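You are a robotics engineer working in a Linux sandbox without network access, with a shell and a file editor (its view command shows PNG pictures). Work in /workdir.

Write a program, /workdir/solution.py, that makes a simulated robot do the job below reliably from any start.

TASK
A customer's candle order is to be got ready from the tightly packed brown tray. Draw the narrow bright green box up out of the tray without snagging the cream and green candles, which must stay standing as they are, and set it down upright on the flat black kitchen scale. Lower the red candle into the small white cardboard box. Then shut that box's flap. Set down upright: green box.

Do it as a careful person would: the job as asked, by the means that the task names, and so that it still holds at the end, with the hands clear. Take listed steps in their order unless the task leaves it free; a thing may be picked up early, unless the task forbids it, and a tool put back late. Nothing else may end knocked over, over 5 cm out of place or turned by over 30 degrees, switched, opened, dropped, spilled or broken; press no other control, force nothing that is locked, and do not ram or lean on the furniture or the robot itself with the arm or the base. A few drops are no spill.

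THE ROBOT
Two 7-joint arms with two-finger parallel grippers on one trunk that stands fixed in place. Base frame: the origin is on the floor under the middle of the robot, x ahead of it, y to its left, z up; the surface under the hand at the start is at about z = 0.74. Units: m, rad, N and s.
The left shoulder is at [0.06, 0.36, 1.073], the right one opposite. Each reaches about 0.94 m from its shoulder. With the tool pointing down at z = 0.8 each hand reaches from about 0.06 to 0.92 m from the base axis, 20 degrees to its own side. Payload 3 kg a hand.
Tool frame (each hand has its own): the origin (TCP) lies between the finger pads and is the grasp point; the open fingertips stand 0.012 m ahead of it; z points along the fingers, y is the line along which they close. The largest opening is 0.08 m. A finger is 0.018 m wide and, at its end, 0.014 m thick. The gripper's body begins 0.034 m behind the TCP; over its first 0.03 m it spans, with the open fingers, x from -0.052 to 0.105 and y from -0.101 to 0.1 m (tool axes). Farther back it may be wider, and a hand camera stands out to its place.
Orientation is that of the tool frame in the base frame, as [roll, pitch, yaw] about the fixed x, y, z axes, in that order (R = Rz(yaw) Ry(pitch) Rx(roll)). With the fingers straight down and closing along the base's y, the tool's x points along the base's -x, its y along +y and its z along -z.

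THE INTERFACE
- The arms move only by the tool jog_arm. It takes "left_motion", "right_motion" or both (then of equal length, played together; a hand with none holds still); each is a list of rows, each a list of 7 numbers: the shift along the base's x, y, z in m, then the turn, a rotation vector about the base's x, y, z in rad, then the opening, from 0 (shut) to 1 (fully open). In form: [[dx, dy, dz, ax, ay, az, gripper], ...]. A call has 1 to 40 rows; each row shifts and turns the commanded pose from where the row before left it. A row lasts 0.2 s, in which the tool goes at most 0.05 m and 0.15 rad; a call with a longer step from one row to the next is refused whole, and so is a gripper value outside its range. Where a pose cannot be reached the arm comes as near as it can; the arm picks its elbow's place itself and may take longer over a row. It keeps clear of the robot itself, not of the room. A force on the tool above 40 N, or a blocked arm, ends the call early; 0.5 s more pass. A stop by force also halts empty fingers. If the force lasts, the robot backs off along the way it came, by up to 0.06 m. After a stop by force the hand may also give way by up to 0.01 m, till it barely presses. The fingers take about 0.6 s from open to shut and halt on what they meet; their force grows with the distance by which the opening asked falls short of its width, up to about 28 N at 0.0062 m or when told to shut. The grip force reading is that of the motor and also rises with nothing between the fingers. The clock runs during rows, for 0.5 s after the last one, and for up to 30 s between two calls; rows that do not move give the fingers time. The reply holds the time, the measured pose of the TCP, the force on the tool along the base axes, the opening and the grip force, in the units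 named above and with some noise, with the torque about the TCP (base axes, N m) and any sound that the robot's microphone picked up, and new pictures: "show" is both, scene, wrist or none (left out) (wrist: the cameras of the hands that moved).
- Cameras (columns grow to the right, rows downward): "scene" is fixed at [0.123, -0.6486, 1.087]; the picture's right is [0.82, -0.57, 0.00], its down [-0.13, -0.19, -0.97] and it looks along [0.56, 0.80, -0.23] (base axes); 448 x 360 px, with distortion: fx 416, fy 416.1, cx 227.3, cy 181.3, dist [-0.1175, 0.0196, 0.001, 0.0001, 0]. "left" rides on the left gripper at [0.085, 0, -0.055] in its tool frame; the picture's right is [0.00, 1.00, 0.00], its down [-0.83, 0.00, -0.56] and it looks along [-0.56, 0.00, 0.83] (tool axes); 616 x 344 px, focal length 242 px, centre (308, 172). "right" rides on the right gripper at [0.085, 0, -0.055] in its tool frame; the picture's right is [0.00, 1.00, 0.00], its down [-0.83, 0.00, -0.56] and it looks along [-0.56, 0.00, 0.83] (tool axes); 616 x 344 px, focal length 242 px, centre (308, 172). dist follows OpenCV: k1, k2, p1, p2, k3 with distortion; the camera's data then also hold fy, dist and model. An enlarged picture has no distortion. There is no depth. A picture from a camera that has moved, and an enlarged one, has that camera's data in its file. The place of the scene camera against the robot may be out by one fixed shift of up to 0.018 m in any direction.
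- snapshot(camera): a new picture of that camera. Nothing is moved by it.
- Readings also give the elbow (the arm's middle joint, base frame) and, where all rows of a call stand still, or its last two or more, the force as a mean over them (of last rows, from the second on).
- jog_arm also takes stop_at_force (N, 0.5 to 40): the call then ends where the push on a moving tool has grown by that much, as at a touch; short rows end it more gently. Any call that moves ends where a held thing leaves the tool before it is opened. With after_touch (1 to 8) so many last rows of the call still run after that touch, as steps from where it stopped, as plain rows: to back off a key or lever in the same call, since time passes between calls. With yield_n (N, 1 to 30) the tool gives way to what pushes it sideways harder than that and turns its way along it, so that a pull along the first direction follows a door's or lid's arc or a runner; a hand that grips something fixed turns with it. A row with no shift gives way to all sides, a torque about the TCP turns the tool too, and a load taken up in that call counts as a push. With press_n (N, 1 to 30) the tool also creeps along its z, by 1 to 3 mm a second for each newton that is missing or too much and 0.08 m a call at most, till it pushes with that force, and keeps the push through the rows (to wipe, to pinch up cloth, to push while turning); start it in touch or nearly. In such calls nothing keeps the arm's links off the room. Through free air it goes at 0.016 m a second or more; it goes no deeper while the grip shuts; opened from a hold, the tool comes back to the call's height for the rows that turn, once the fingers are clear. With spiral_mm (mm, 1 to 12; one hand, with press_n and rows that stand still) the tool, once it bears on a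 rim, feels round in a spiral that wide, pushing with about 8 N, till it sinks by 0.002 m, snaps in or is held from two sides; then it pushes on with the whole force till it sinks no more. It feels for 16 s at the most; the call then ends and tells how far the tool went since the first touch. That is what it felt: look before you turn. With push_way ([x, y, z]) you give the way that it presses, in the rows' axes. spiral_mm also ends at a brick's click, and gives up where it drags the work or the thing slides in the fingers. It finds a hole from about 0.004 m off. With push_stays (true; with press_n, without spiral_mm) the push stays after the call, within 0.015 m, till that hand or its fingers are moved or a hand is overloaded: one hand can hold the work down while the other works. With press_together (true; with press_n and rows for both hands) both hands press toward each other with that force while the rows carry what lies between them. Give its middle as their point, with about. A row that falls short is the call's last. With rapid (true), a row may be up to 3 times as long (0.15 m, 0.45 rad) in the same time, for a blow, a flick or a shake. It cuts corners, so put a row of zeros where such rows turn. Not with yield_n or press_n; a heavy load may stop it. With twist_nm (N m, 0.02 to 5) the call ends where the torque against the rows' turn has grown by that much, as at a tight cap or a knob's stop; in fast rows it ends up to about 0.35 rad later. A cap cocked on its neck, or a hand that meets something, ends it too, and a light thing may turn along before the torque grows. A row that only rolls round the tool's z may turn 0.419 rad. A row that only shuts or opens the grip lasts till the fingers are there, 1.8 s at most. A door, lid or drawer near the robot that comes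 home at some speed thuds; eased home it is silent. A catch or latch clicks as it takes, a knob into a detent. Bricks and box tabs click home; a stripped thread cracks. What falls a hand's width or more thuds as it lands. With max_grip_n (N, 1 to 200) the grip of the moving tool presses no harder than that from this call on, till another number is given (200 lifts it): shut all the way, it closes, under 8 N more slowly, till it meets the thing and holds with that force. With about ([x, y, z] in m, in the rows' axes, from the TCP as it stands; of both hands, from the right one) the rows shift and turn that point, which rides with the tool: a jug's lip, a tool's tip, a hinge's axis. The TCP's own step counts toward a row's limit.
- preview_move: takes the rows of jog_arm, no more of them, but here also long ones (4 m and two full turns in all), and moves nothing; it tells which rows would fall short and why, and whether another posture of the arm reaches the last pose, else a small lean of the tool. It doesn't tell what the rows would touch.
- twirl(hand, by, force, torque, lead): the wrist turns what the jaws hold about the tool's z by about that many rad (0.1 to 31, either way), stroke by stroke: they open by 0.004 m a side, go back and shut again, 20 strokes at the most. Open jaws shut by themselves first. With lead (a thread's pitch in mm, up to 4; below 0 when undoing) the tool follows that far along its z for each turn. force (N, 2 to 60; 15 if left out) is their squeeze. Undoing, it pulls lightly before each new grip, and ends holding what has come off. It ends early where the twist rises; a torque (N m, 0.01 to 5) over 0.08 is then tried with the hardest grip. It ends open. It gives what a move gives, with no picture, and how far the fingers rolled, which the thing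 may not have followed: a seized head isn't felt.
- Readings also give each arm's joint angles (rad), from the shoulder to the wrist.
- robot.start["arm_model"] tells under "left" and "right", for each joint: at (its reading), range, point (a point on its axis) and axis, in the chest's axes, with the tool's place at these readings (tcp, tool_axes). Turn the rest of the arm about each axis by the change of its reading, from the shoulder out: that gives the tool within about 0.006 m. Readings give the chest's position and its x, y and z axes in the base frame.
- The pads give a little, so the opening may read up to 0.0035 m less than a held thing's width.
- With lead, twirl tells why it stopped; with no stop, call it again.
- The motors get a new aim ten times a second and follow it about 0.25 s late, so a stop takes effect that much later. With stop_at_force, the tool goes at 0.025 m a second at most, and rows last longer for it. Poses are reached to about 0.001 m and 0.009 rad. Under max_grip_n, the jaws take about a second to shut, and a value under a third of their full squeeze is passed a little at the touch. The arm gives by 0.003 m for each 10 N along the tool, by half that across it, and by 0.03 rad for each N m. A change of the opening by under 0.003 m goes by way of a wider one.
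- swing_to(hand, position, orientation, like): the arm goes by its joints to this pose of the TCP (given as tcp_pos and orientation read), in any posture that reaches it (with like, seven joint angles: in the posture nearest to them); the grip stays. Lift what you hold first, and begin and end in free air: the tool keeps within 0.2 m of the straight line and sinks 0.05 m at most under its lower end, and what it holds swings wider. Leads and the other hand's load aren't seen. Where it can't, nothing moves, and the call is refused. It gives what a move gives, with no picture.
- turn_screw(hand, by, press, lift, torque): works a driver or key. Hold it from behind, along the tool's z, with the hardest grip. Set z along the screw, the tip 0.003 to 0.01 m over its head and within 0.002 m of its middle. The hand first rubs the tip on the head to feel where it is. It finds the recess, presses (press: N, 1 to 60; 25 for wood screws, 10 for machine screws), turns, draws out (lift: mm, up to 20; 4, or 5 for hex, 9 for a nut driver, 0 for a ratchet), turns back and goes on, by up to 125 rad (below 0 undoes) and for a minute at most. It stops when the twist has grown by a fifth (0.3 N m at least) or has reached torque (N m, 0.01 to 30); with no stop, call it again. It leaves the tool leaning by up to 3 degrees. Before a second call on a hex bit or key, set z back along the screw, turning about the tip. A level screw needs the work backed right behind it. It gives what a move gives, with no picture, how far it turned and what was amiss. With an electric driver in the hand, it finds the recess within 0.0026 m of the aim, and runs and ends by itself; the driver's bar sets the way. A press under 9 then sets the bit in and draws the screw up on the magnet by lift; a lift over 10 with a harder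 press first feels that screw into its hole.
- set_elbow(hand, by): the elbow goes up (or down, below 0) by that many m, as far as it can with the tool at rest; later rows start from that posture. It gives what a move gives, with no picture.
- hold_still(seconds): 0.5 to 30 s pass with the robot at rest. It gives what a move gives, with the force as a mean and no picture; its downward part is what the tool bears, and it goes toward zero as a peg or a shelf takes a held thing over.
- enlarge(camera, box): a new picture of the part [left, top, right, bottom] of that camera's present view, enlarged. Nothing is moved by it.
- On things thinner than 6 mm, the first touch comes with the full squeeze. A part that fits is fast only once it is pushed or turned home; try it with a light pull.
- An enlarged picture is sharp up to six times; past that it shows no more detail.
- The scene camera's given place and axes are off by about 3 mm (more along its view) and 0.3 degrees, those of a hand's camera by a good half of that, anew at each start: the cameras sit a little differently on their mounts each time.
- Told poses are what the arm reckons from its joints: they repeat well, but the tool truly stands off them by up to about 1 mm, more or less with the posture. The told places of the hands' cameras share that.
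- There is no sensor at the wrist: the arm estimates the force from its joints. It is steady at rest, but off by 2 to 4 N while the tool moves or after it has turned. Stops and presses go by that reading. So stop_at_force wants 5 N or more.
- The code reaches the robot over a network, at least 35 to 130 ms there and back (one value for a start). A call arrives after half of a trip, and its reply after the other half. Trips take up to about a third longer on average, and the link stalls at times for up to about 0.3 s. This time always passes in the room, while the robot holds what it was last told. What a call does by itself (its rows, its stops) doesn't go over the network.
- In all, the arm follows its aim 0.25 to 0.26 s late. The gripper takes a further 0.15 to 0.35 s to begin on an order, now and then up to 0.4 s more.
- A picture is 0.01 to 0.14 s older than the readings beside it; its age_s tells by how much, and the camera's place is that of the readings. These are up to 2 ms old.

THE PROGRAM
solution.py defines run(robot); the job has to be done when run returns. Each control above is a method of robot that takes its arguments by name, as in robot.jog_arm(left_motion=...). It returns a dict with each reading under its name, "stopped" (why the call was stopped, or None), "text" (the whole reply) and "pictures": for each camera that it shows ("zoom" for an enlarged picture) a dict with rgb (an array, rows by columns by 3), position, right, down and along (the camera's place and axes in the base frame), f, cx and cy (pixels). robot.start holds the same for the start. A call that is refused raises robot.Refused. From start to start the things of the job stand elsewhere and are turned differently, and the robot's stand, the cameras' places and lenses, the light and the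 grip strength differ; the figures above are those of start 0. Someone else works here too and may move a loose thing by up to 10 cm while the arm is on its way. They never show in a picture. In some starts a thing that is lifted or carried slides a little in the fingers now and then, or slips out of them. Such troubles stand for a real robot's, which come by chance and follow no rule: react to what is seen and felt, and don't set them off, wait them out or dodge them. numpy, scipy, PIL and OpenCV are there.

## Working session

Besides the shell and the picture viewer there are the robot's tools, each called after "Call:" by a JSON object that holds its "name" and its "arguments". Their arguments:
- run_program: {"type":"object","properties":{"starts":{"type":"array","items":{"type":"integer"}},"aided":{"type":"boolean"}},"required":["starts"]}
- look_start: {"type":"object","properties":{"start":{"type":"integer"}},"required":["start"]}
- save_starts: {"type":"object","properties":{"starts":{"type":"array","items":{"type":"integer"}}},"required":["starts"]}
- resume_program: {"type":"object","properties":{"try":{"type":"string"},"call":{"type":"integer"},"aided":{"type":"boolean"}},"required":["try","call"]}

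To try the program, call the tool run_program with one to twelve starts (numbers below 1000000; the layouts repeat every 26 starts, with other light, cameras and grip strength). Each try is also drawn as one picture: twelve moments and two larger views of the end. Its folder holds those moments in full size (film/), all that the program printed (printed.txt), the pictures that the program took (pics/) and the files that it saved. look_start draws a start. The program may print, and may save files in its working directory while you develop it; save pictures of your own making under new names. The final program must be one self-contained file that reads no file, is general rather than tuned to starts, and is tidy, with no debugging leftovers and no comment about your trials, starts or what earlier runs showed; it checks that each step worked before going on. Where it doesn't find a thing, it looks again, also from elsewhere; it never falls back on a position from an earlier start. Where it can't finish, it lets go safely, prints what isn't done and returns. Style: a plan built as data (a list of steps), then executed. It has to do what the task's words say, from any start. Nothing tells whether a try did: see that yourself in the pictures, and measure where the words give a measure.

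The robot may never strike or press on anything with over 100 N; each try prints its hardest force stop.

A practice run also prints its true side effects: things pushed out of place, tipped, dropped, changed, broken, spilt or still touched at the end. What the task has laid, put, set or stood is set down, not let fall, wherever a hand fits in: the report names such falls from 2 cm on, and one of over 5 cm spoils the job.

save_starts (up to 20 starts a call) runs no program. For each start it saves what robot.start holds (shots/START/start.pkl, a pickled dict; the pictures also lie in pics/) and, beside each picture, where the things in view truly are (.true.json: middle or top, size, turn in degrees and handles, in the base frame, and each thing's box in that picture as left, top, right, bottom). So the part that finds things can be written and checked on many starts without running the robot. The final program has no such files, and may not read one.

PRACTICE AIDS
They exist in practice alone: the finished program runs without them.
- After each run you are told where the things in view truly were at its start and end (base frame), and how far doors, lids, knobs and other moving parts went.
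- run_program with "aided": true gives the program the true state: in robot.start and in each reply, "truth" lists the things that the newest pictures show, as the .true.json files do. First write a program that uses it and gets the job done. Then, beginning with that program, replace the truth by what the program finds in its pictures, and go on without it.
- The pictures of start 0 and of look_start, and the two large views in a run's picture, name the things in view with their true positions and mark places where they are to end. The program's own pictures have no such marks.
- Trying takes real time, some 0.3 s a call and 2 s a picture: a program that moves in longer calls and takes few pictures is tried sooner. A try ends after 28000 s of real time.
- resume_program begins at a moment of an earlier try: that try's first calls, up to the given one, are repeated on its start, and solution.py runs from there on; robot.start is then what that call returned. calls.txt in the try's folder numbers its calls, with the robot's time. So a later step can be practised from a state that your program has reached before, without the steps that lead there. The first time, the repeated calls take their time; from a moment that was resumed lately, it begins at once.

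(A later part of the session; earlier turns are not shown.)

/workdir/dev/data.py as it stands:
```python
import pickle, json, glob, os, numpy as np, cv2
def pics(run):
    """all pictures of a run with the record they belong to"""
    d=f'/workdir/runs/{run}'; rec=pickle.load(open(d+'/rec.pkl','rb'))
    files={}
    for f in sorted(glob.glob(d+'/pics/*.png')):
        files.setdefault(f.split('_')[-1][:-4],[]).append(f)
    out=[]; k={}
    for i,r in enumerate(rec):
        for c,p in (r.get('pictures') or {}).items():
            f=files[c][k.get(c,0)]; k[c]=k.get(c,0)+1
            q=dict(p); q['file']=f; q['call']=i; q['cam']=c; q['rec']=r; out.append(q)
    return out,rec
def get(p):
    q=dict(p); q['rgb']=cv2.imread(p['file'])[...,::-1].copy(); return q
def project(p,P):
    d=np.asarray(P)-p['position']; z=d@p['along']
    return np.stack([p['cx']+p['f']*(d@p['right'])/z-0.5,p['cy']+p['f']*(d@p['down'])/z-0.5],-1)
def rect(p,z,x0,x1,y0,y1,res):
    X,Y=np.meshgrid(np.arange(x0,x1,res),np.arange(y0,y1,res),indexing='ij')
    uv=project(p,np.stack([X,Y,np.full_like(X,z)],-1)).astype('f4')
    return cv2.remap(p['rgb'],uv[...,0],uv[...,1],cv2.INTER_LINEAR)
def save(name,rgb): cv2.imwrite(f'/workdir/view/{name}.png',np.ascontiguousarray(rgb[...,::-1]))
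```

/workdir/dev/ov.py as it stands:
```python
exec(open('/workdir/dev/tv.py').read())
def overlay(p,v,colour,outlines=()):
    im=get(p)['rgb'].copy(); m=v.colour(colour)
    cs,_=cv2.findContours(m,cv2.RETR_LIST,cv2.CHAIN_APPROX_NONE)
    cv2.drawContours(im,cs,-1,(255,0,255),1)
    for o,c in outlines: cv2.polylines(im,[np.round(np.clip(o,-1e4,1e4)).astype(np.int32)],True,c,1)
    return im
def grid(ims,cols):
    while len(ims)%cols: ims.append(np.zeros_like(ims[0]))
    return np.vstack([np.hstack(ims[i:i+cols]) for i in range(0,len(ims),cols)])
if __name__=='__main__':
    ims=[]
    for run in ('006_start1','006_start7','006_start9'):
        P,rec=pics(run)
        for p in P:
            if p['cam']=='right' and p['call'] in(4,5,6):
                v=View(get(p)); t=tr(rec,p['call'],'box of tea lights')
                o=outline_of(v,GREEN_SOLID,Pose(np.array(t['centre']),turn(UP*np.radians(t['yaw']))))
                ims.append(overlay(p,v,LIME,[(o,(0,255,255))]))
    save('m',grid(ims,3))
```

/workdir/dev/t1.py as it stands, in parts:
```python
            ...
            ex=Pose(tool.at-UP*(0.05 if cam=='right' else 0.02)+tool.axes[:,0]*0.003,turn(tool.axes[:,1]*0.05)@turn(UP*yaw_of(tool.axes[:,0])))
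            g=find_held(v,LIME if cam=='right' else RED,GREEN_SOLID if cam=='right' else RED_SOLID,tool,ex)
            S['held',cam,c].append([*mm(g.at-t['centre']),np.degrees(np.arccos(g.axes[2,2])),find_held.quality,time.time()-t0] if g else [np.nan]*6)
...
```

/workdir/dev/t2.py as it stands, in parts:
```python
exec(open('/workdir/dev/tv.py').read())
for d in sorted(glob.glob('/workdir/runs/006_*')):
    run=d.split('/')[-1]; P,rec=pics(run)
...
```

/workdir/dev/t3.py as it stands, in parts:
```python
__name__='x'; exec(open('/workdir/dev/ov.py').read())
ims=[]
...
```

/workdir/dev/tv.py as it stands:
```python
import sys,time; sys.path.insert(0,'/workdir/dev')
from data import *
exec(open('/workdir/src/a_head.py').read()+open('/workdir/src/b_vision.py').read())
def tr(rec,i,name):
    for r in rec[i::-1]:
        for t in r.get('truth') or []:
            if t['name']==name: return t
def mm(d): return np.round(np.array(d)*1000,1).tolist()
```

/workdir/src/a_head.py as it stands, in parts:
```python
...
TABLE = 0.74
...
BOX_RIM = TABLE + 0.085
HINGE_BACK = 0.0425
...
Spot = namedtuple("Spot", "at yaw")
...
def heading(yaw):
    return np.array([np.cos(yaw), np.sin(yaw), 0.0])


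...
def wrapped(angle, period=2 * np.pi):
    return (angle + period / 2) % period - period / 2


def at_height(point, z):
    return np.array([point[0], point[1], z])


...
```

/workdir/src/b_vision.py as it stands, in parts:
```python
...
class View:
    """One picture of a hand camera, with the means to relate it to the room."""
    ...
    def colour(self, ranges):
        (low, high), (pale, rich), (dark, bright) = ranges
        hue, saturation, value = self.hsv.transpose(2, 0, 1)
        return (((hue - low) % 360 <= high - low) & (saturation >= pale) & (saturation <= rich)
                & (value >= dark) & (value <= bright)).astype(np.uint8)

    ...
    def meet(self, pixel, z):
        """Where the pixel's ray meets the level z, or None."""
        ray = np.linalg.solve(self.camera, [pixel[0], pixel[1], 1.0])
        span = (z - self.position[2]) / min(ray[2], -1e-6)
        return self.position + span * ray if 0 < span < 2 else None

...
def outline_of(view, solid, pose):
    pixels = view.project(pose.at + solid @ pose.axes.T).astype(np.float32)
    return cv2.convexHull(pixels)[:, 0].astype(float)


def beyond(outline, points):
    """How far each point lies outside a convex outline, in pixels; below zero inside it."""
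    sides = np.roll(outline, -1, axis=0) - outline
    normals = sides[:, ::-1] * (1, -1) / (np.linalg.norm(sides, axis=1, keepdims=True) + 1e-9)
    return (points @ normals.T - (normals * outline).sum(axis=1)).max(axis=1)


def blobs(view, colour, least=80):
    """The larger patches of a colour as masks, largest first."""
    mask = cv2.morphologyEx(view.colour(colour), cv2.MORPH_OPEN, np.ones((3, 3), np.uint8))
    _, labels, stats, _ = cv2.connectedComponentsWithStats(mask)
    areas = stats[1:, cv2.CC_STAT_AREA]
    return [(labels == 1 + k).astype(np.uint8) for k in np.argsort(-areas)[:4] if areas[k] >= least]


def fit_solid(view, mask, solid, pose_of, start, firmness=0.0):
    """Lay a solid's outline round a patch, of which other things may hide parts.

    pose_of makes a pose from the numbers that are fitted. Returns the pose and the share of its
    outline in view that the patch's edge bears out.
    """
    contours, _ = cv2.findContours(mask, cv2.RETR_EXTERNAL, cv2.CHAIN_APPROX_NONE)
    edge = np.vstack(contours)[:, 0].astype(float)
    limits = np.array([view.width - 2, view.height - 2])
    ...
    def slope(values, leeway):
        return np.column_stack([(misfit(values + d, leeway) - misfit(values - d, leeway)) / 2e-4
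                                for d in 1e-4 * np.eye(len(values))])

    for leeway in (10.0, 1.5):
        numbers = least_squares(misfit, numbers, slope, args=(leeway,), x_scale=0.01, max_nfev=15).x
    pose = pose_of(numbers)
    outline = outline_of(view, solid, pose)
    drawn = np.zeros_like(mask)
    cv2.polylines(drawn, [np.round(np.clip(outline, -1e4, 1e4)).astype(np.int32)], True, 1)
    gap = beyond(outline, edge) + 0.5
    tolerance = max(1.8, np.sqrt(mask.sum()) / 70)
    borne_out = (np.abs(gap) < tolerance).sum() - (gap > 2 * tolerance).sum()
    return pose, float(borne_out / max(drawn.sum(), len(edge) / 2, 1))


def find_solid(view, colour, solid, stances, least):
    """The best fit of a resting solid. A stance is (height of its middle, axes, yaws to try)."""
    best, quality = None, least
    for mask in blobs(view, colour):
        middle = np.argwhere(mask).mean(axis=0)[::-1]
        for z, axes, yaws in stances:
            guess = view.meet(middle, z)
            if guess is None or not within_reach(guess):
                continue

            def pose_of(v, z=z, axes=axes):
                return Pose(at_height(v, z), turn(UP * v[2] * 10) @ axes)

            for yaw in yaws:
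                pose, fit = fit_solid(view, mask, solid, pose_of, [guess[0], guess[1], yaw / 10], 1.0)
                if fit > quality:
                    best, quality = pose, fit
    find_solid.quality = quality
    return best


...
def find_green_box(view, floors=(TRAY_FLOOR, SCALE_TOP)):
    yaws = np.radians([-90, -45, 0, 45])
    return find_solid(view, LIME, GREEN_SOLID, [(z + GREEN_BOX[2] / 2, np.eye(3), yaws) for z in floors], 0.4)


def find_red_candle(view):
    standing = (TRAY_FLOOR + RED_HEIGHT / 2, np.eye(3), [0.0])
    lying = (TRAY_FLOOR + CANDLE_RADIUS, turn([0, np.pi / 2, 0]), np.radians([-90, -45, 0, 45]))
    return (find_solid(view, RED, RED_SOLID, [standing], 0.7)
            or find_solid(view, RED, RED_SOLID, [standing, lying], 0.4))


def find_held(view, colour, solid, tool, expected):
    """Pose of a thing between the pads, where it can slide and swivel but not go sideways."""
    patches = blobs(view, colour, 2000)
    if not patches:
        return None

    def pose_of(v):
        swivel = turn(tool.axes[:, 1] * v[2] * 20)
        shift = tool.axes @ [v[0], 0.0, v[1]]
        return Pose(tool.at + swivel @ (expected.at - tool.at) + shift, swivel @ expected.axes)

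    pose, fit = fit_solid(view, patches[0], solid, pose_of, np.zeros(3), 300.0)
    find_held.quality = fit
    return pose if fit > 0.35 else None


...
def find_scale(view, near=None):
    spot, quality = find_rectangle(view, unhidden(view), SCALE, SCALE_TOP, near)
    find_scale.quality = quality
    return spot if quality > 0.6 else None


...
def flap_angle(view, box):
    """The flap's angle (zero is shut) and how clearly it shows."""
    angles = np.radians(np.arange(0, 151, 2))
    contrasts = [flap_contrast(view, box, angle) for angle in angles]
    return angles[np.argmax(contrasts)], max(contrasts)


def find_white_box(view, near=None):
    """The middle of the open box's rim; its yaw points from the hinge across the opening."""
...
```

View /workdir/view/m.png

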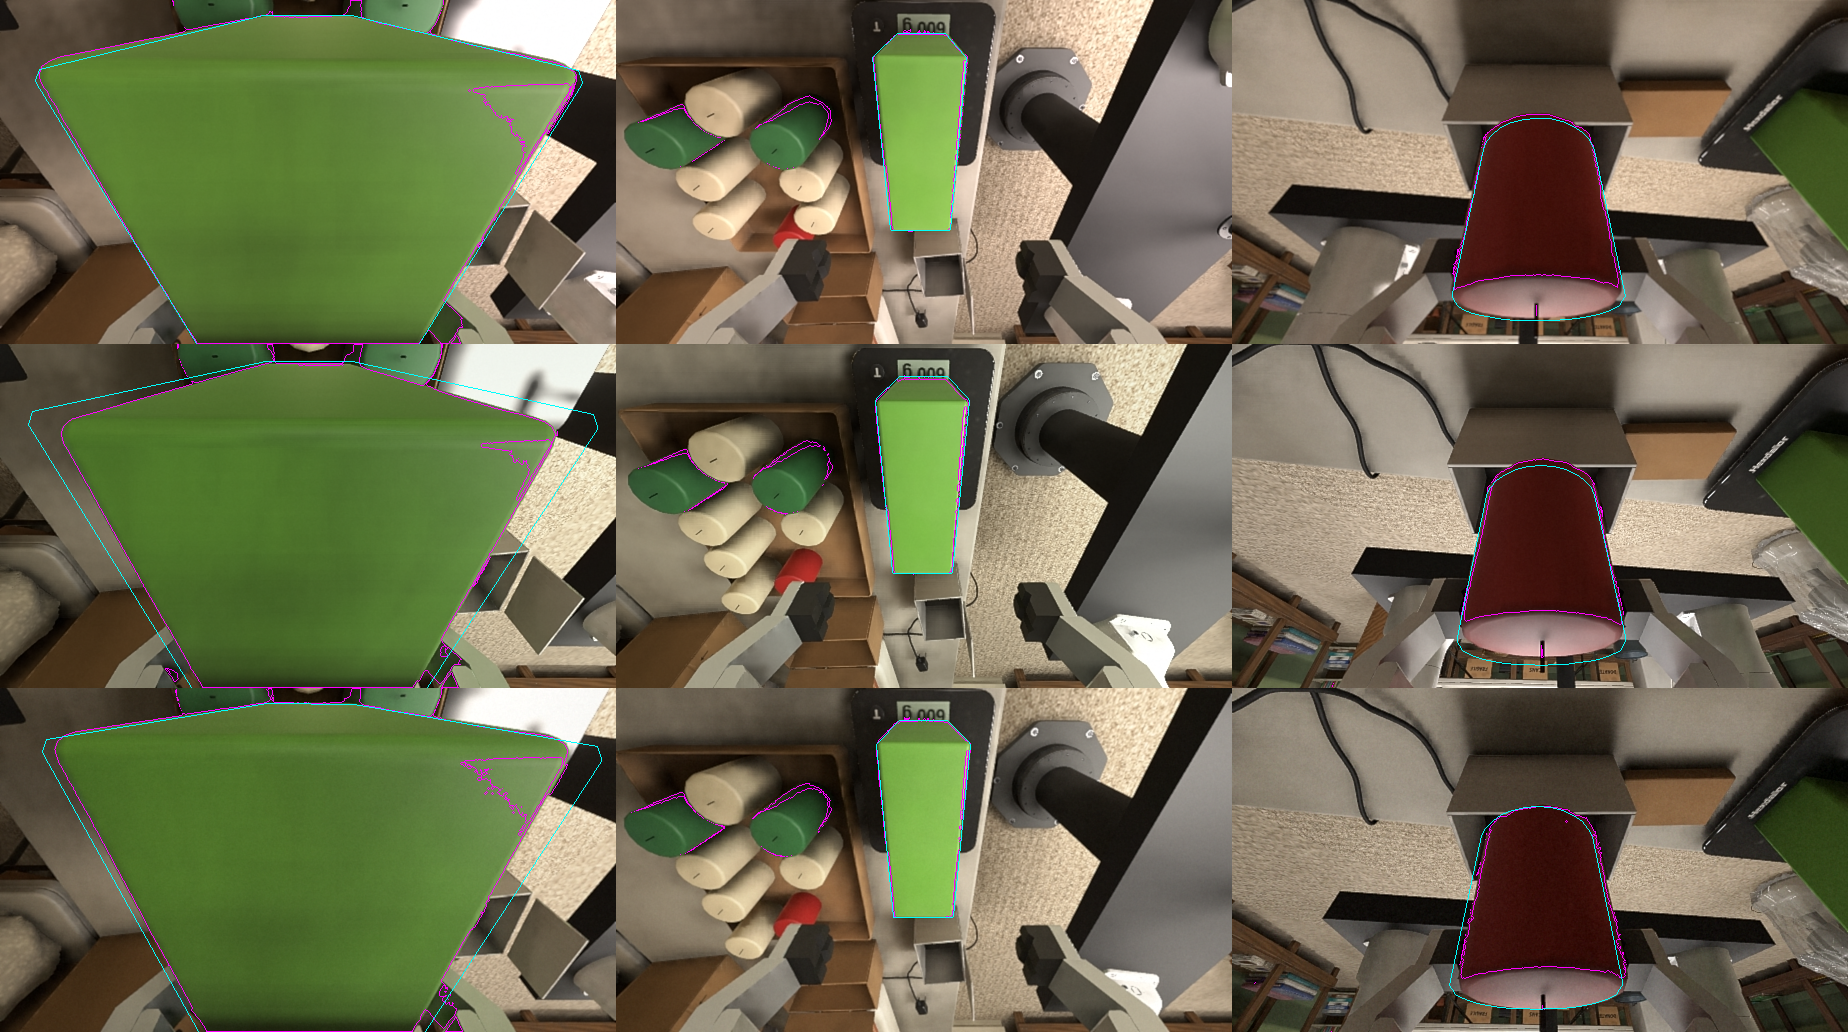

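```bash
cd /workdir && python3 - <<'E'
s=open('src/b_vision.py').read()
old=s[s.index('def blobs('):s.index('def fit_solid(')]
new='''def patches(mask, least):
    """The larger connected parts of a mask, largest first."""
    mask = cv2.morphologyEx(mask.astype(np.uint8), cv2.MORPH_OPEN, np.ones((3, 3), np.uint8))
    _, labels, stats, _ = cv2.connectedComponentsWithStats(mask)
    areas = stats[1:, cv2.CC_STAT_AREA]
    return [(labels == 1 + k).astype(np.uint8) for k in np.argsort(-areas)[:3] if areas[k] >= least]


def lime_patches(view, least=150):
    """Bright green patches, without the green candles' dim flanks that take on their colour."""
    found = []
    for rough in patches(view.colour(LIME), least):
        hue, _, value = np.median(view.hsv[rough > 0], axis=0)
        alike = view.colour(((hue - 13, hue + 7), (0.3, 1.0), (0.58 * value, 1.0)))
        found += patches(alike & cv2.dilate(rough, np.ones((25, 25), np.uint8)), least)[:1]
    return found


def red_patches(view, least=80):
    return patches(view.colour(RED), least)


'''
s=s.replace(old,new)
s=s.replace('def find_solid(view, colour, solid, stances, least):','def find_solid(view, masks, solid, stances, least):').replace('for mask in blobs(view, colour):','for mask in masks:')
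s=s.replace('find_solid(view, LIME,','find_solid(view, lime_patches(view),').replace('find_solid(view, RED,','find_solid(view, red_patches(view),')
s=s.replace('def find_held(view, colour, solid, tool, expected):','def find_held(view, masks, solid, tool, expected):').replace('''    patches = blobs(view, colour, 2000)
    if not patches:
''','''    if not masks:
''').replace('patches[0], solid','masks[0], solid')
open('src/b_vision.py','w').write(s)
s=open('dev/t1.py').read()
s=s.replace("LIME if cam=='right' else RED,","lime_patches(v,2000) if cam=='right' else red_patches(v,2000),")
open('dev/t1.py','w').write(s)
E
python3 dev/t1.py
```

```text
('green', 0) 10 none 1 mean [-0.28 -0.06  0.5  -0.73  0.58  0.21] maxabs [3.7 2.6 0.5 4. ] minq 0.49
('red', 3) 10 none 0 mean [-0.06 -1.58  0.    1.    0.8   0.07] maxabs [4.3 5.6 0.  1. ] minq 0.48
('green', 4) 10 none 2 mean [-0.4   0.24  0.5   0.09  0.65  0.22] maxabs [2.3 2.7 0.5 0.6] minq 0.51
('green', 5) 10 none 1 mean [-0.74 -1.01  0.5  -0.29  0.61  0.33] maxabs [1.8 5.6 0.5 1. ] minq 0.47
('green', 6) 10 none 1 mean [  1.19 -37.87   0.5   -0.14   0.53   0.38] maxabs [ 3.3 86.7  0.5  1.3] minq 0.43
('held', 'right', 8) 10 none 0 mean [ 0.02  0.14 -0.93  0.14  0.67  0.05] maxabs [0.7 2.1 3.7 0.4] minq 0.51
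('held', 'right', 10) 9 none 0 mean [ 0.33  0.17 -1.5   0.24  0.8   0.05] maxabs [0.9 1.6 2.9 0.6] minq 0.56
('red', 14) 10 none 0 mean [ 0.25 -1.28 -0.5   0.9   0.78  0.08] maxabs [5.4 6.2 5.  1. ] minq 0.47
('held', 'right', 15) 9 none 0 mean [ 0.18  0.22 -1.08  0.2   0.81  0.04] maxabs [1.  2.  2.6 0.5] minq 0.6
('green', 19) 10 none 1 mean [-0.47  0.77 -1.06 -0.18  0.79  0.31] maxabs [ 2.   2.5 13.5  0.6] minq 0.6
('green', 20) 10 none 1 mean [ 0.99  3.08 -4.17  0.26  0.85  0.23] maxabs [ 8.   7.8 13.5  1.2] minq 0.71
('red', 21) 10 none 0 mean [ 0.39 -0.36  0.    1.    0.96  0.03] maxabs [2.  2.2 0.  1. ] minq 0.92
('red', 22) 10 none 0 mean [0.09 0.01 0.   1.   0.82 0.08] maxabs [3.1 2.3 0.  1. ] minq 0.55
('red', 23) 10 none 0 mean [-0.22  0.02  0.    1.    0.71  0.09] maxabs [3.1 2.  0.  1. ] minq 0.42
('held', 'left', 25) 9 none 1 mean [-0.11  0.3  -2.66  3.04  0.71  0.04] maxabs [2.8 1.1 4.5 4.7] minq 0.46
('held', 'left', 27) 7 none 0 mean [-0.97  0.29 -1.89  2.72  0.63  0.04] maxabs [3.8 1.5 4.1 4.4] minq 0.4
('held', 'left', 31) 7 none 2 mean [-0.12  0.12 -2.68  1.64  0.5   0.05] maxabs [3.6 0.7 7.1 3.8] minq 0.42
('held', 'left', 33) 7 none 1 mean [ 0.67  0.22 -2.8   1.09  0.49  0.04] maxabs [3.9 0.8 8.3 2.5] minq 0.39
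```

```bash
cd /workdir && cat > dev/t4.py <<'E'
__name__='x'; exec(open('/workdir/dev/ov.py').read())
ims=[]
for d in sorted(glob.glob('/workdir/runs/006_*')):
    run=d.split('/')[-1]; P,rec=pics(run)
    for p in P:
        if p['cam']=='right' and p['call'] in(0,4,5,6,19,20):
            v=View(get(p)); t=tr(rec,p['call'],'box of tea lights'); g=find_green_box(v)
            if g is None or np.abs(g.at-t['centre']).max()>0.005:
                if p['call']==6 and len(ims)>3: continue
                ms=lime_patches(v); yaws=np.radians([-90,-45,0,45])
                g=find_solid(v,ms,GREEN_SOLID,[(z+0.0825,np.eye(3),yaws) for z in (TRAY_FLOOR,SCALE_TOP)],-5)
                im=get(p)['rgb'].copy()
                for m in ms: cv2.drawContours(im,cv2.findContours(m,cv2.RETR_LIST,cv2.CHAIN_APPROX_NONE)[0],-1,(255,0,255),1)
                if g: cv2.polylines(im,[np.round(outline_of(v,GREEN_SOLID,g)).astype(np.int32)],True,(0,255,255),1)
                cv2.putText(im,f"{run} {p['call']} q{find_solid.quality:.2f}",(5,20),0,0.6,(255,255,0),2)
                ims.append(im)
print(len(ims)); save('m',grid(ims[:12],3))
E
python3 dev/t4.py
```

```text
14
```

View /workdir/view/m.png

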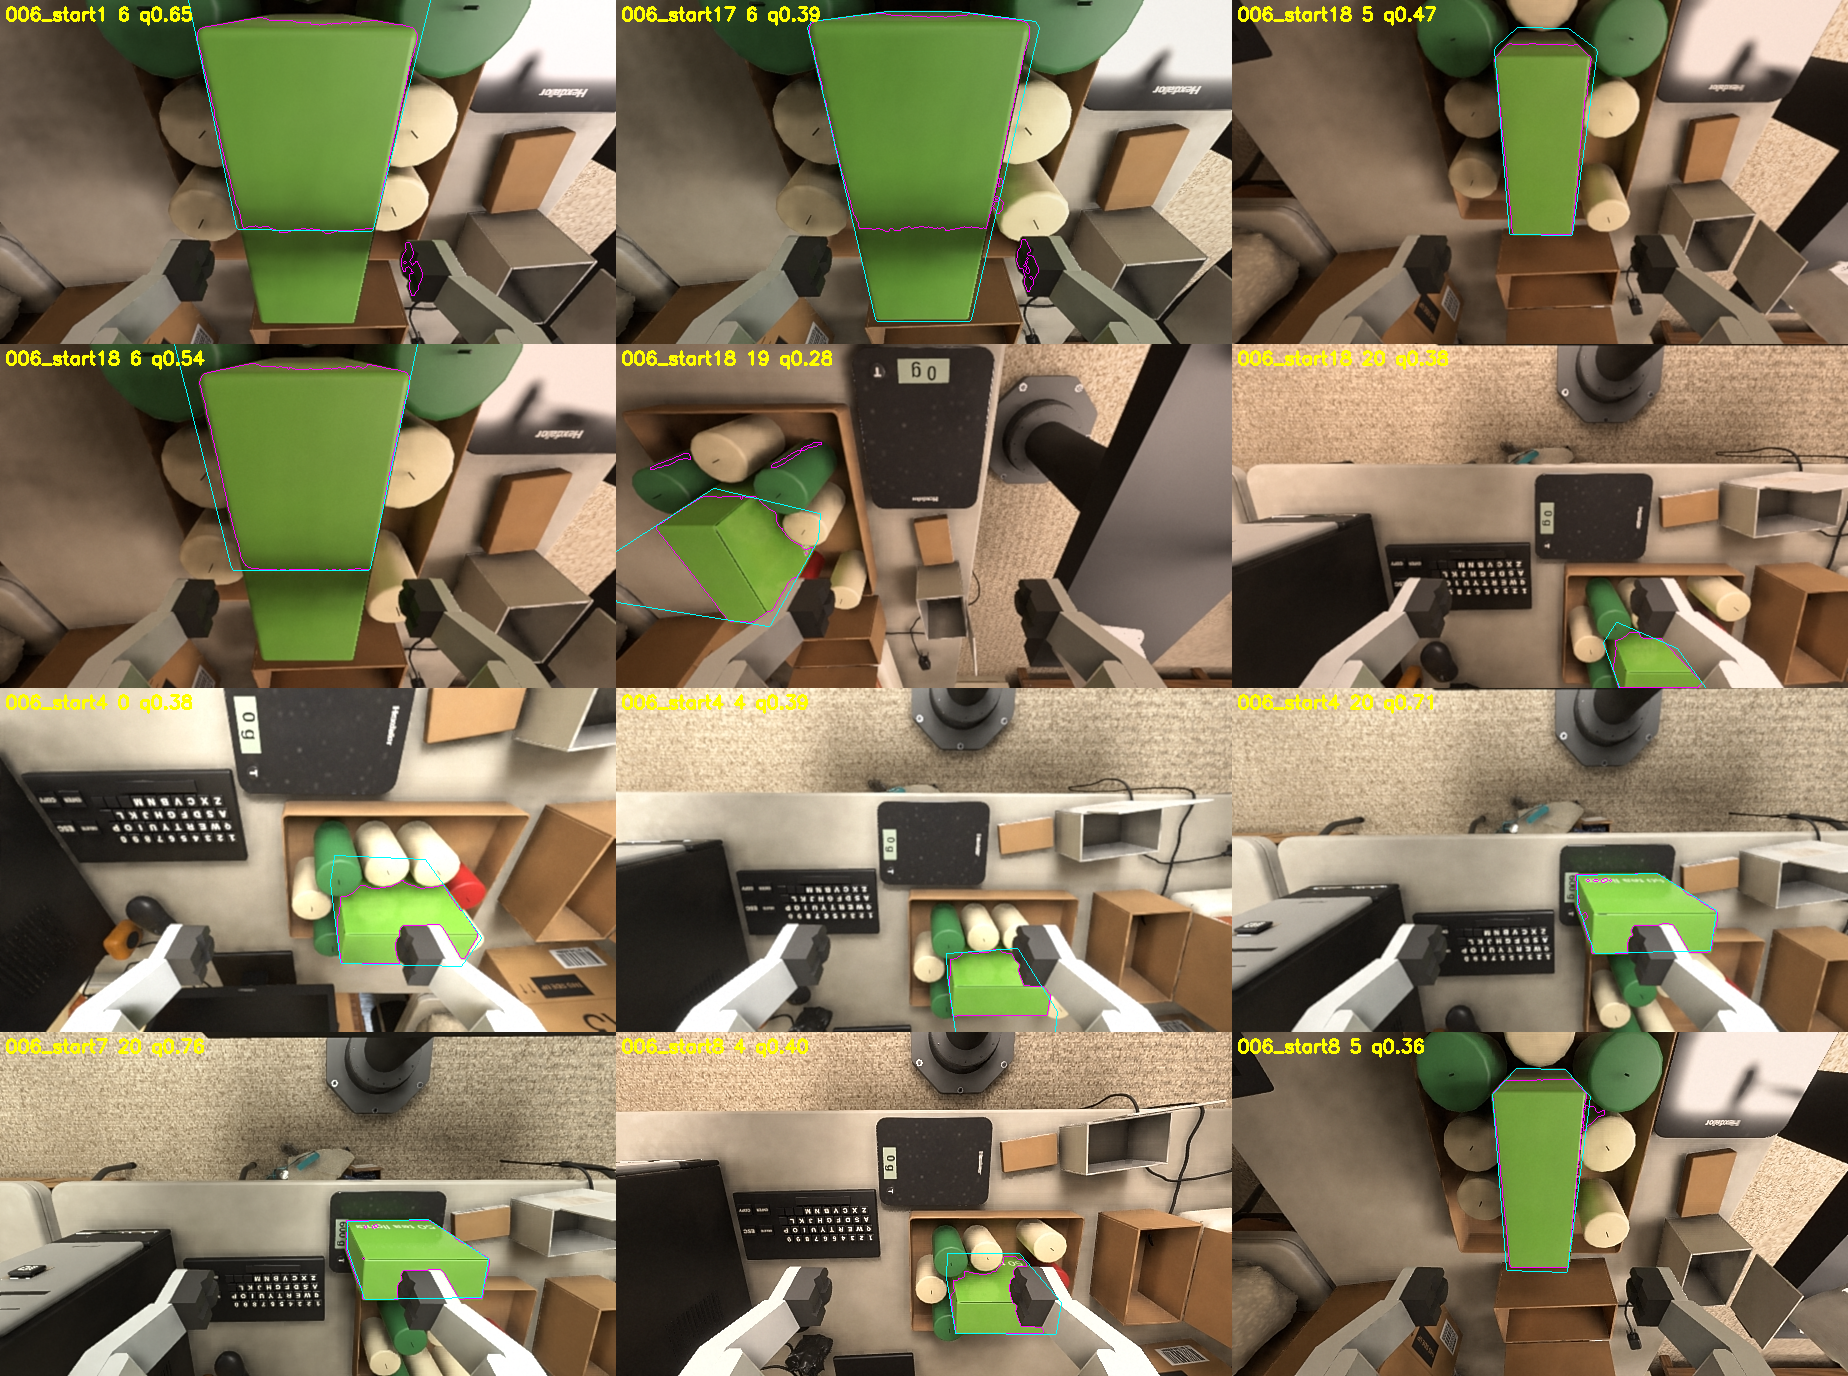

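```bash
cd /workdir && python3 - <<'E'
s=open('src/b_vision.py').read()
s=s.replace('''        alike = view.colour(((hue - 13, hue + 7), (0.3, 1.0), (0.58 * value, 1.0)))
        found += patches(alike & cv2.dilate(rough, np.ones((25, 25), np.uint8)), least)[:1]
    return found
''','''        lit = view.colour(((hue - 13, hue + 7), (0.27, 1.0), (0.58 * value, 1.0)))
        shaded = view.colour(((hue - 6, hue + 3), (0.48, 0.72), (0.3 * value, 1.0)))
        parts = patches((lit | shaded) & cv2.dilate(rough, np.ones((9, 9), np.uint8)), rough.sum() / 12, 5)
        found += [sum(parts)] if parts else []
    return found
''')
s=s.replace('def patches(mask, least):','def patches(mask, least, thinnest=3):').replace('np.ones((3, 3), np.uint8))\n    _, labels','np.ones((thinnest, thinnest), np.uint8))\n    _, labels')
old=s[s.index('    drawn = np.zeros_like(mask)'):s.index('def find_solid(')]
new='''    corners = [np.round(np.clip(outline, -1e4, 1e4)).astype(np.int32)]
    drawn = cv2.polylines(np.zeros_like(mask), corners, True, 1)
    filled = cv2.fillPoly(np.zeros_like(mask), corners, 1)
    tolerance = max(1.8, np.sqrt(mask.sum()) / 50)
    borne_out = (np.abs(beyond(outline, edge) + 0.5) < tolerance).sum() / max(drawn.sum(), 1)
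    covered = (mask & filled).sum() / max(filled.sum(), 1)
    spilled = (mask > filled).sum() / mask.sum()
    return pose, float((min(borne_out, 1.0) + covered) / 2 - 3 * spilled)


'''
s=s.replace(old,new)
open('src/b_vision.py','w').write(s)
E
python3 dev/t1.py; python3 dev/t4.py
```

```text
('green', 0) 10 none 0 mean [-0.37 -0.19  0.5  -0.95  0.66  0.27] maxabs [3.7 2.8 0.5 3.9] minq 0.49
('red', 3) 10 none 1 mean [ 0.8  -1.72 -1.11  0.78  0.8   0.06] maxabs [5.6 6.6 5.  1. ] minq 0.48
('green', 4) 10 none 0 mean [2.15 0.56 0.5  3.47 0.68 0.28] maxabs [28.7  4.4  0.5 34.1] minq 0.47
('green', 5) 10 none 0 mean [-0.32 -0.61  0.5   0.08  0.83  0.35] maxabs [1.6 5.6 0.5 1.1] minq 0.7
('green', 6) 10 none 0 mean [ 0.29  0.06  0.5  -0.17  0.79  0.47] maxabs [2.7 2.  0.5 0.8] minq 0.66
('held', 'right', 8) 10 none 0 mean [ 0.02  0.26 -0.77  0.22  0.83  0.05] maxabs [0.7 2.1 3.5 0.6] minq 0.74
('held', 'right', 10) 9 none 0 mean [ 0.33  0.18 -1.42  0.24  0.88  0.05] maxabs [0.9 1.6 2.8 0.6] minq 0.77
('red', 14) 10 none 1 mean [ 0.27 -0.78 -0.56  0.89  0.8   0.07] maxabs [5.4 6.2 5.  1. ] minq 0.5
('held', 'right', 15) 9 none 0 mean [ 0.18  0.28 -0.97  0.2   0.88  0.05] maxabs [1.  2.  2.7 0.5] minq 0.75
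('green', 19) 10 none 0 mean [3.46 2.36 0.5  5.33 0.9  0.29] maxabs [34.6 18.5  0.5 53.6] minq 0.48
('green', 20) 10 none 0 mean [ 6.17  2.6  -0.9  -2.43  0.85  0.25] maxabs [67.8 15.3 13.5 26. ] minq 0.63
('red', 21) 10 none 0 mean [ 0.39 -0.36  0.    1.    0.95  0.03] maxabs [2.  2.2 0.  1. ] minq 0.92
('red', 22) 10 none 0 mean [0.09 0.01 0.   1.   0.88 0.03] maxabs [3.1 2.3 0.  1. ] minq 0.73
('red', 23) 10 none 0 mean [-0.22  0.02  0.    1.    0.86  0.03] maxabs [3.1 2.  0.  1. ] minq 0.7
('held', 'left', 25) 9 none 0 mean [-0.34  0.26 -2.51  3.15  0.82  0.04] maxabs [2.8 1.1 4.5 4.7] minq 0.59
('held', 'left', 27) 7 none 0 mean [-0.97  0.29 -1.89  2.72  0.79  0.04] maxabs [3.8 1.5 4.1 4.4] minq 0.63
('held', 'left', 31) 7 none 0 mean [ 1.06  0.27 -2.03  1.55  0.63  0.05] maxabs [4.6 1.6 7.1 3.8] minq 0.51
('held', 'left', 33) 7 none 0 mean [ 1.3   0.37 -3.23  1.06  0.64  0.05] maxabs [5.1 1.3 8.3 2.5] minq 0.5
5
```

View /workdir/view/m.png

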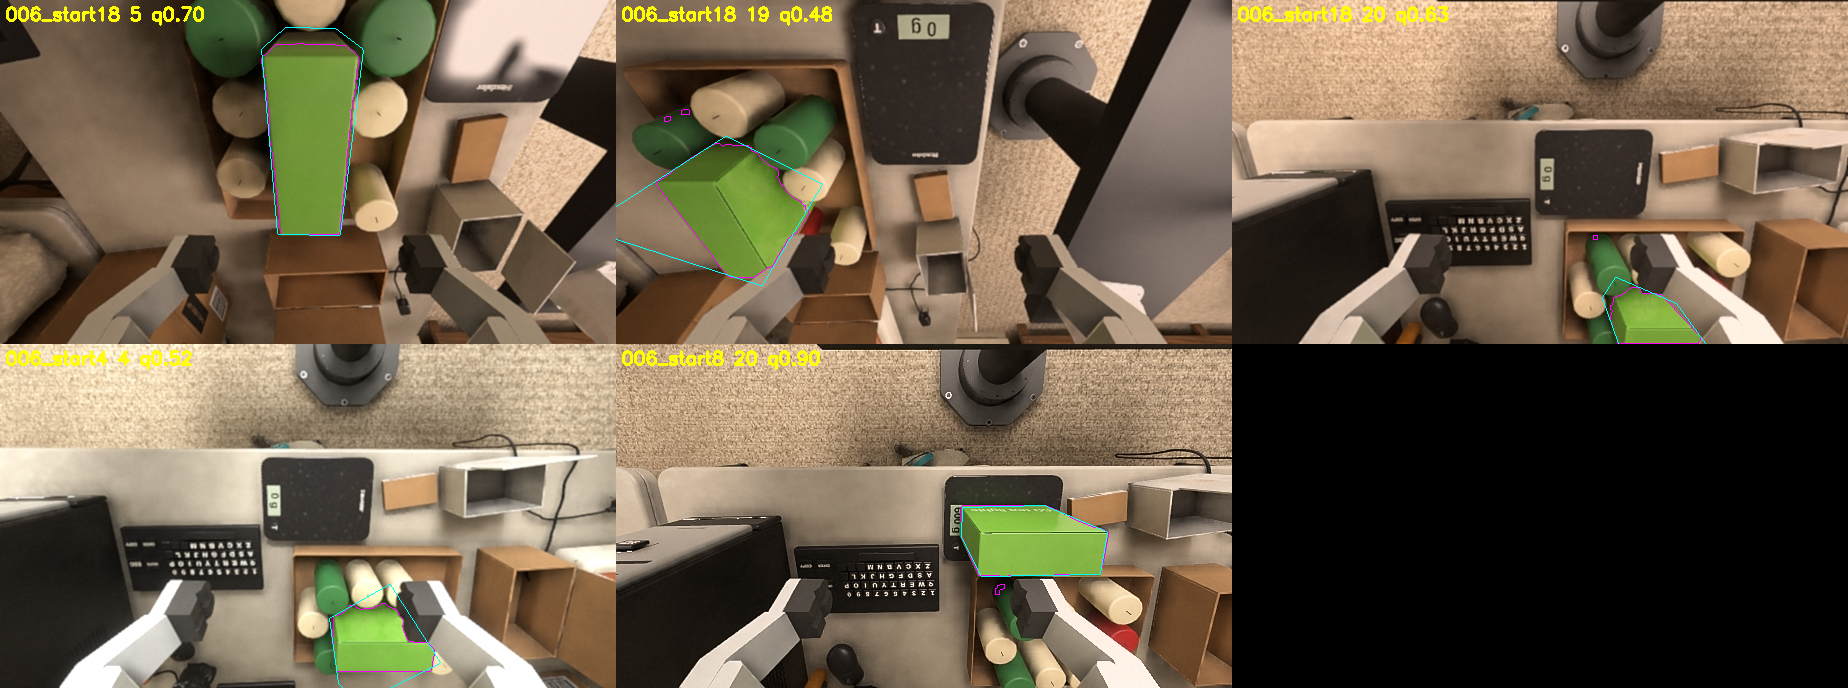

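```bash
cd /workdir && python3 - <<'E'
s=open('src/b_vision.py').read()
s=s.replace('''        for z, axes, yaws in stances:
            guess = view.meet(middle, z)
''','''        for (z, axes, yaws), showing in product(stances, (0.0, 0.5)):
            guess = view.meet(middle, z + showing * (z - TABLE))
''')
open('src/b_vision.py','w').write(s)
E
cat > dev/t5.py <<'E'
exec(open('/workdir/dev/tv.py').read())
from collections import defaultdict
S=defaultdict(list)
def box_truth(rec,c):
    f=tr(rec,c,'small white box front flap'); ax=f['axis']; yaw=np.arctan2(ax[0],-ax[1]); return Spot(at_height(np.array(f['pivot'])+heading(yaw)*HINGE_BACK,BOX_RIM),yaw),f
rng=np.random.default_rng(0)
for d in sorted(glob.glob('/workdir/runs/006_*')):
    run=d.split('/')[-1]; P,rec=pics(run)
    for p in P:
        c,cam=p['call'],p['cam']
        if cam=='scene': continue
        v=View(get(p)); t0=time.time()
        if (cam,c) in(('left',3),('right',4),('left',12),('left',14),('left',16),('right',19)):
            t=tr(rec,c,'kitchen scale'); near=None if c<5 else Spot(np.array(t['centre'])+[*rng.uniform(-.07,.07,2),0],np.pi/2)
            g=find_scale(v,near)
            S['scale',cam,c].append([*mm((g.at-t['centre'])[:2]),np.degrees(wrapped(g.yaw-np.pi/2,np.pi)),find_scale.quality,time.time()-t0] if g else [np.nan]*3+[find_scale.quality,0])
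        t0=time.time()
        if (cam,c) in(('left',3),('right',4),('left',21),('right',20),('left',31),('right',32),('right',34),('left',39),('left',40),('left',41)):
            b,f=box_truth(rec,c); near=None if c<5 else Spot(b.at+[*rng.uniform(-.07,.07,2),0],b.yaw)
            g=find_white_box(v,near)
            S['box',cam,c].append([*mm((g.at-b.at)[:2]),np.degrees(wrapped(g.yaw-b.yaw)),find_white_box.quality,time.time()-t0] if g else [np.nan]*3+[find_white_box.quality,0])
        if (cam,c) in(('left',3),('right',4),('left',39),('left',40),('left',50),('right',51)):
            b,f=box_truth(rec,c); a,q=flap_angle(v,b)
            S['flap',cam,c].append([np.degrees(a),0,0,q,0])
for k,v in S.items():
    v=np.array(v); print(k,len(v),'none',np.isnan(v[:,0]).sum(),'mean',np.round(np.nanmean(v,0),2),'maxabs',np.round(np.nanmax(np.abs(v[:,:3]),0),1),'q',np.round(v[:,3],2), v[:,0] if k[0]=='flap' else '')
E
python3 dev/t5.py 2>&1 | grep -v -i warn; python3 dev/t1.py | grep green
```

```text
  v=np.array(v); print(k,len(v),'none',np.isnan(v[:,0]).sum(),'mean',np.round(np.nanmean(v,0),2),'maxabs',np.round(np.nanmax(np.abs(v[:,:3]),0),1),'q',np.round(v[:,3],2), v[:,0] if k[0]=='flap' else '')
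  v=np.array(v); print(k,len(v),'none',np.isnan(v[:,0]).sum(),'mean',np.round(np.nanmean(v,0),2),'maxabs',np.round(np.nanmax(np.abs(v[:,:3]),0),1),'q',np.round(v[:,3],2), v[:,0] if k[0]=='flap' else '')
('scale', 'left', 3) 10 none 0 mean [-0.25  0.85 -0.24  0.7   1.21] maxabs [2.  5.  0.8] q [0.66 0.71 0.69 0.72 0.68 0.74 0.7  0.7  0.75 0.67] 
('box', 'left', 3) 10 none 0 mean [ -4.55  -1.3  -35.88   0.77   2.46] maxabs [ 21.1   4.  179.9] q [0.83 0.7  0.84 0.87 0.77 0.69 0.64 0.72 0.83 0.78] 
('flap', 'left', 3) 10 none 0 mean [56.    0.    0.    0.85  0.  ] maxabs [94.  0.  0.] q [0.85 0.89 0.86 0.87 0.85 0.87 0.81 0.81 0.87 0.85] [ 0. 94. 94.  0.  0. 94. 92. 92.  0. 94.]
('scale', 'right', 4) 10 none 0 mean [ 1.28  0.97 -0.29  0.73  1.24] maxabs [4.  3.5 1.3] q [0.75 0.75 0.68 0.7  0.73 0.72 0.72 0.76 0.74 0.73] 
('box', 'right', 4) 10 none 0 mean [  31.16 -142.97   15.57    0.74    2.38] maxabs [110.9 484.1 179.9] q [0.79 0.7  0.65 0.78 0.84 0.68 0.73 0.75 0.8  0.66] 
('flap', 'right', 4) 10 none 0 mean [92.4   0.    0.    0.79  0.  ] maxabs [96.  0.  0.] q [0.83 0.77 0.78 0.78 0.8  0.78 0.78 0.81 0.83 0.74] [92. 94. 96. 90. 90. 92. 92. 92. 92. 94.]
('scale', 'left', 12) 10 none 0 mean [ 0.91  1.2  -0.84  0.7   0.17] maxabs [5.  4.5 2.8] q [0.68 0.73 0.67 0.73 0.7  0.66 0.7  0.68 0.77 0.64] 
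('scale', 'left', 14) 10 none 6 mean [ 3.45  1.3  -1.    0.59  0.06] maxabs [5.3 3.8 1.6] q [0.51 0.58 0.56 0.73 0.56 0.61 0.65 0.63 0.56 0.53] 
('scale', 'left', 16) 10 none 7 mean [ 0.47 -0.33 -0.13  0.58  0.05] maxabs [0.7 3.5 0.4] q [0.57 0.55 0.53 0.67 0.61 0.54 0.57 0.56 0.63 0.52] 
('scale', 'right', 19) 10 none 9 mean [ 2.8  -1.1  -0.4   0.57  0.01] maxabs [2.8 1.1 0.4] q [0.57 0.55 0.48 0.65 0.57 0.52 0.59 0.6  0.59 0.54] 
('box', 'right', 20) 10 none 3 mean [-1.51  0.4  -0.29  0.62  0.07] maxabs [4.6 5.  0.8] q [0.73 0.69 0.68 0.68 0.71 0.66 0.45 0.5  0.52 0.62] 
('box', 'left', 21) 10 none 10 mean [ nan  nan  nan 0.32 0.  ] maxabs [nan nan nan] q [0.29 0.28 0.3  0.41 0.41 0.29 0.31 0.35 0.29 0.3 ] 
('box', 'left', 31) 10 none 0 mean [1.78 0.31 0.24 0.76 0.11] maxabs [4.2 2.1 0.4] q [0.7  0.72 0.87 0.92 0.89 0.71 0.66 0.68 0.73 0.71] 
('box', 'right', 32) 10 none 3 mean [-1.37  0.46 -0.29  0.61  0.07] maxabs [4.1 4.9 0.4] q [0.69 0.67 0.68 0.68 0.7  0.63 0.45 0.53 0.45 0.61] 
('box', 'right', 34) 10 none 7 mean [-2.33 -1.47 -0.27  0.55  0.03] maxabs [4.  2.6 0.4] q [0.53 0.54 0.67 0.66 0.69 0.45 0.5  0.44 0.44 0.54] 
('box', 'left', 39) 10 none 0 mean [-15.33  -2.57   0.08   0.7    0.11] maxabs [25.4  4.9  0.8] q [0.69 0.72 0.75 0.74 0.7  0.69 0.64 0.71 0.7  0.68] 
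('flap', 'left', 39) 10 none 0 mean [93.2   0.    0.    0.78  0.  ] maxabs [94.  0.  0.] q [0.78 0.83 0.85 0.76 0.73 0.81 0.75 0.77 0.78 0.75] [94. 94. 94. 92. 94. 92. 94. 92. 94. 92.]
('box', 'left', 40) 10 none 10 mean [ nan  nan  nan 0.47 0.  ] maxabs [nan nan nan] q [0.48 0.49 0.49 0.5  0.43 0.42 0.41 0.48 0.52 0.51] 
('flap', 'left', 40) 10 none 0 mean [98.    0.    0.    0.48  0.  ] maxabs [100.   0.   0.] q [0.36 0.43 0.63 0.44 0.4  0.5  0.57 0.56 0.46 0.45] [ 98.  98.  98.  98. 100.  98.  98.  98.  98.  96.]
('box', 'left', 41) 10 none 10 mean [ nan  nan  nan 0.47 0.  ] maxabs [nan nan nan] q [0.48 0.49 0.49 0.34 0.48 0.43 0.51 0.51 0.5  0.45] 
('flap', 'left', 50) 10 none 0 mean [10.2   0.    0.    0.81  0.  ] maxabs [34.  0.  0.] q [0.81 0.86 0.76 0.79 0.82 0.87 0.79 0.84 0.81 0.79] [28.  0. 34.  6.  0.  2.  0.  0. 26.  6.]
('flap', 'right', 51) 10 none 0 mean [2.   0.   0.   0.72 0.  ] maxabs [8. 0. 0.] q [0.79 0.71 0.8  0.83 0.83 0.87 0.59 0.48 0.47 0.78] [0. 8. 0. 0. 0. 0. 0. 6. 6. 0.]
('green', 0) 10 none 0 mean [-0.37 -0.19  0.5  -0.95  0.66  0.47] maxabs [3.7 2.8 0.5 3.9] minq 0.49
('green', 4) 10 none 0 mean [-1.1  -0.16  0.5   0.09  0.68  0.46] maxabs [3.9 2.8 0.5 0.6] minq 0.47
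('green', 5) 10 none 0 mean [-0.17 -0.61  0.5  -0.12  0.83  0.62] maxabs [1.6 5.6 0.5 0.9] minq 0.7
('green', 6) 10 none 0 mean [ 0.31  0.09  0.5  -0.26  0.79  0.84] maxabs [2.7 2.  0.5 0.9] minq 0.66
('green', 19) 10 none 0 mean [-0.62  0.14  0.5  -0.08  0.91  0.5 ] maxabs [6.3 3.7 0.5 0.6] minq 0.56
('green', 20) 10 none 0 mean [ 6.17  2.6  -0.9  -2.43  0.85  0.43] maxabs [67.8 15.3 13.5 26. ] minq 0.63
```

```bash
cd /workdir && cat > dev/t6.py <<'E'
__name__='x'; exec(open('/workdir/dev/ov.py').read())
run=sys.argv[1]; want=[tuple(a.split(':')) for a in sys.argv[2:]]
P,rec=pics(run); ims=[]
for cam,c in want:
    for p in P:
        if (p['cam'],p['call'])==(cam,int(c)):
            im=get(p)['rgb'].copy(); cv2.putText(im,f"{cam} {c}",(5,20),0,0.6,(255,255,0),2); ims.append(im)
save('m',grid(ims,3))
E
python3 dev/t6.py 006_start1 left:3 right:4 left:12 left:14 left:16 right:13 left:31 left:33 left:37 left:39 left:40 left:50
```

```text
(no output)
```

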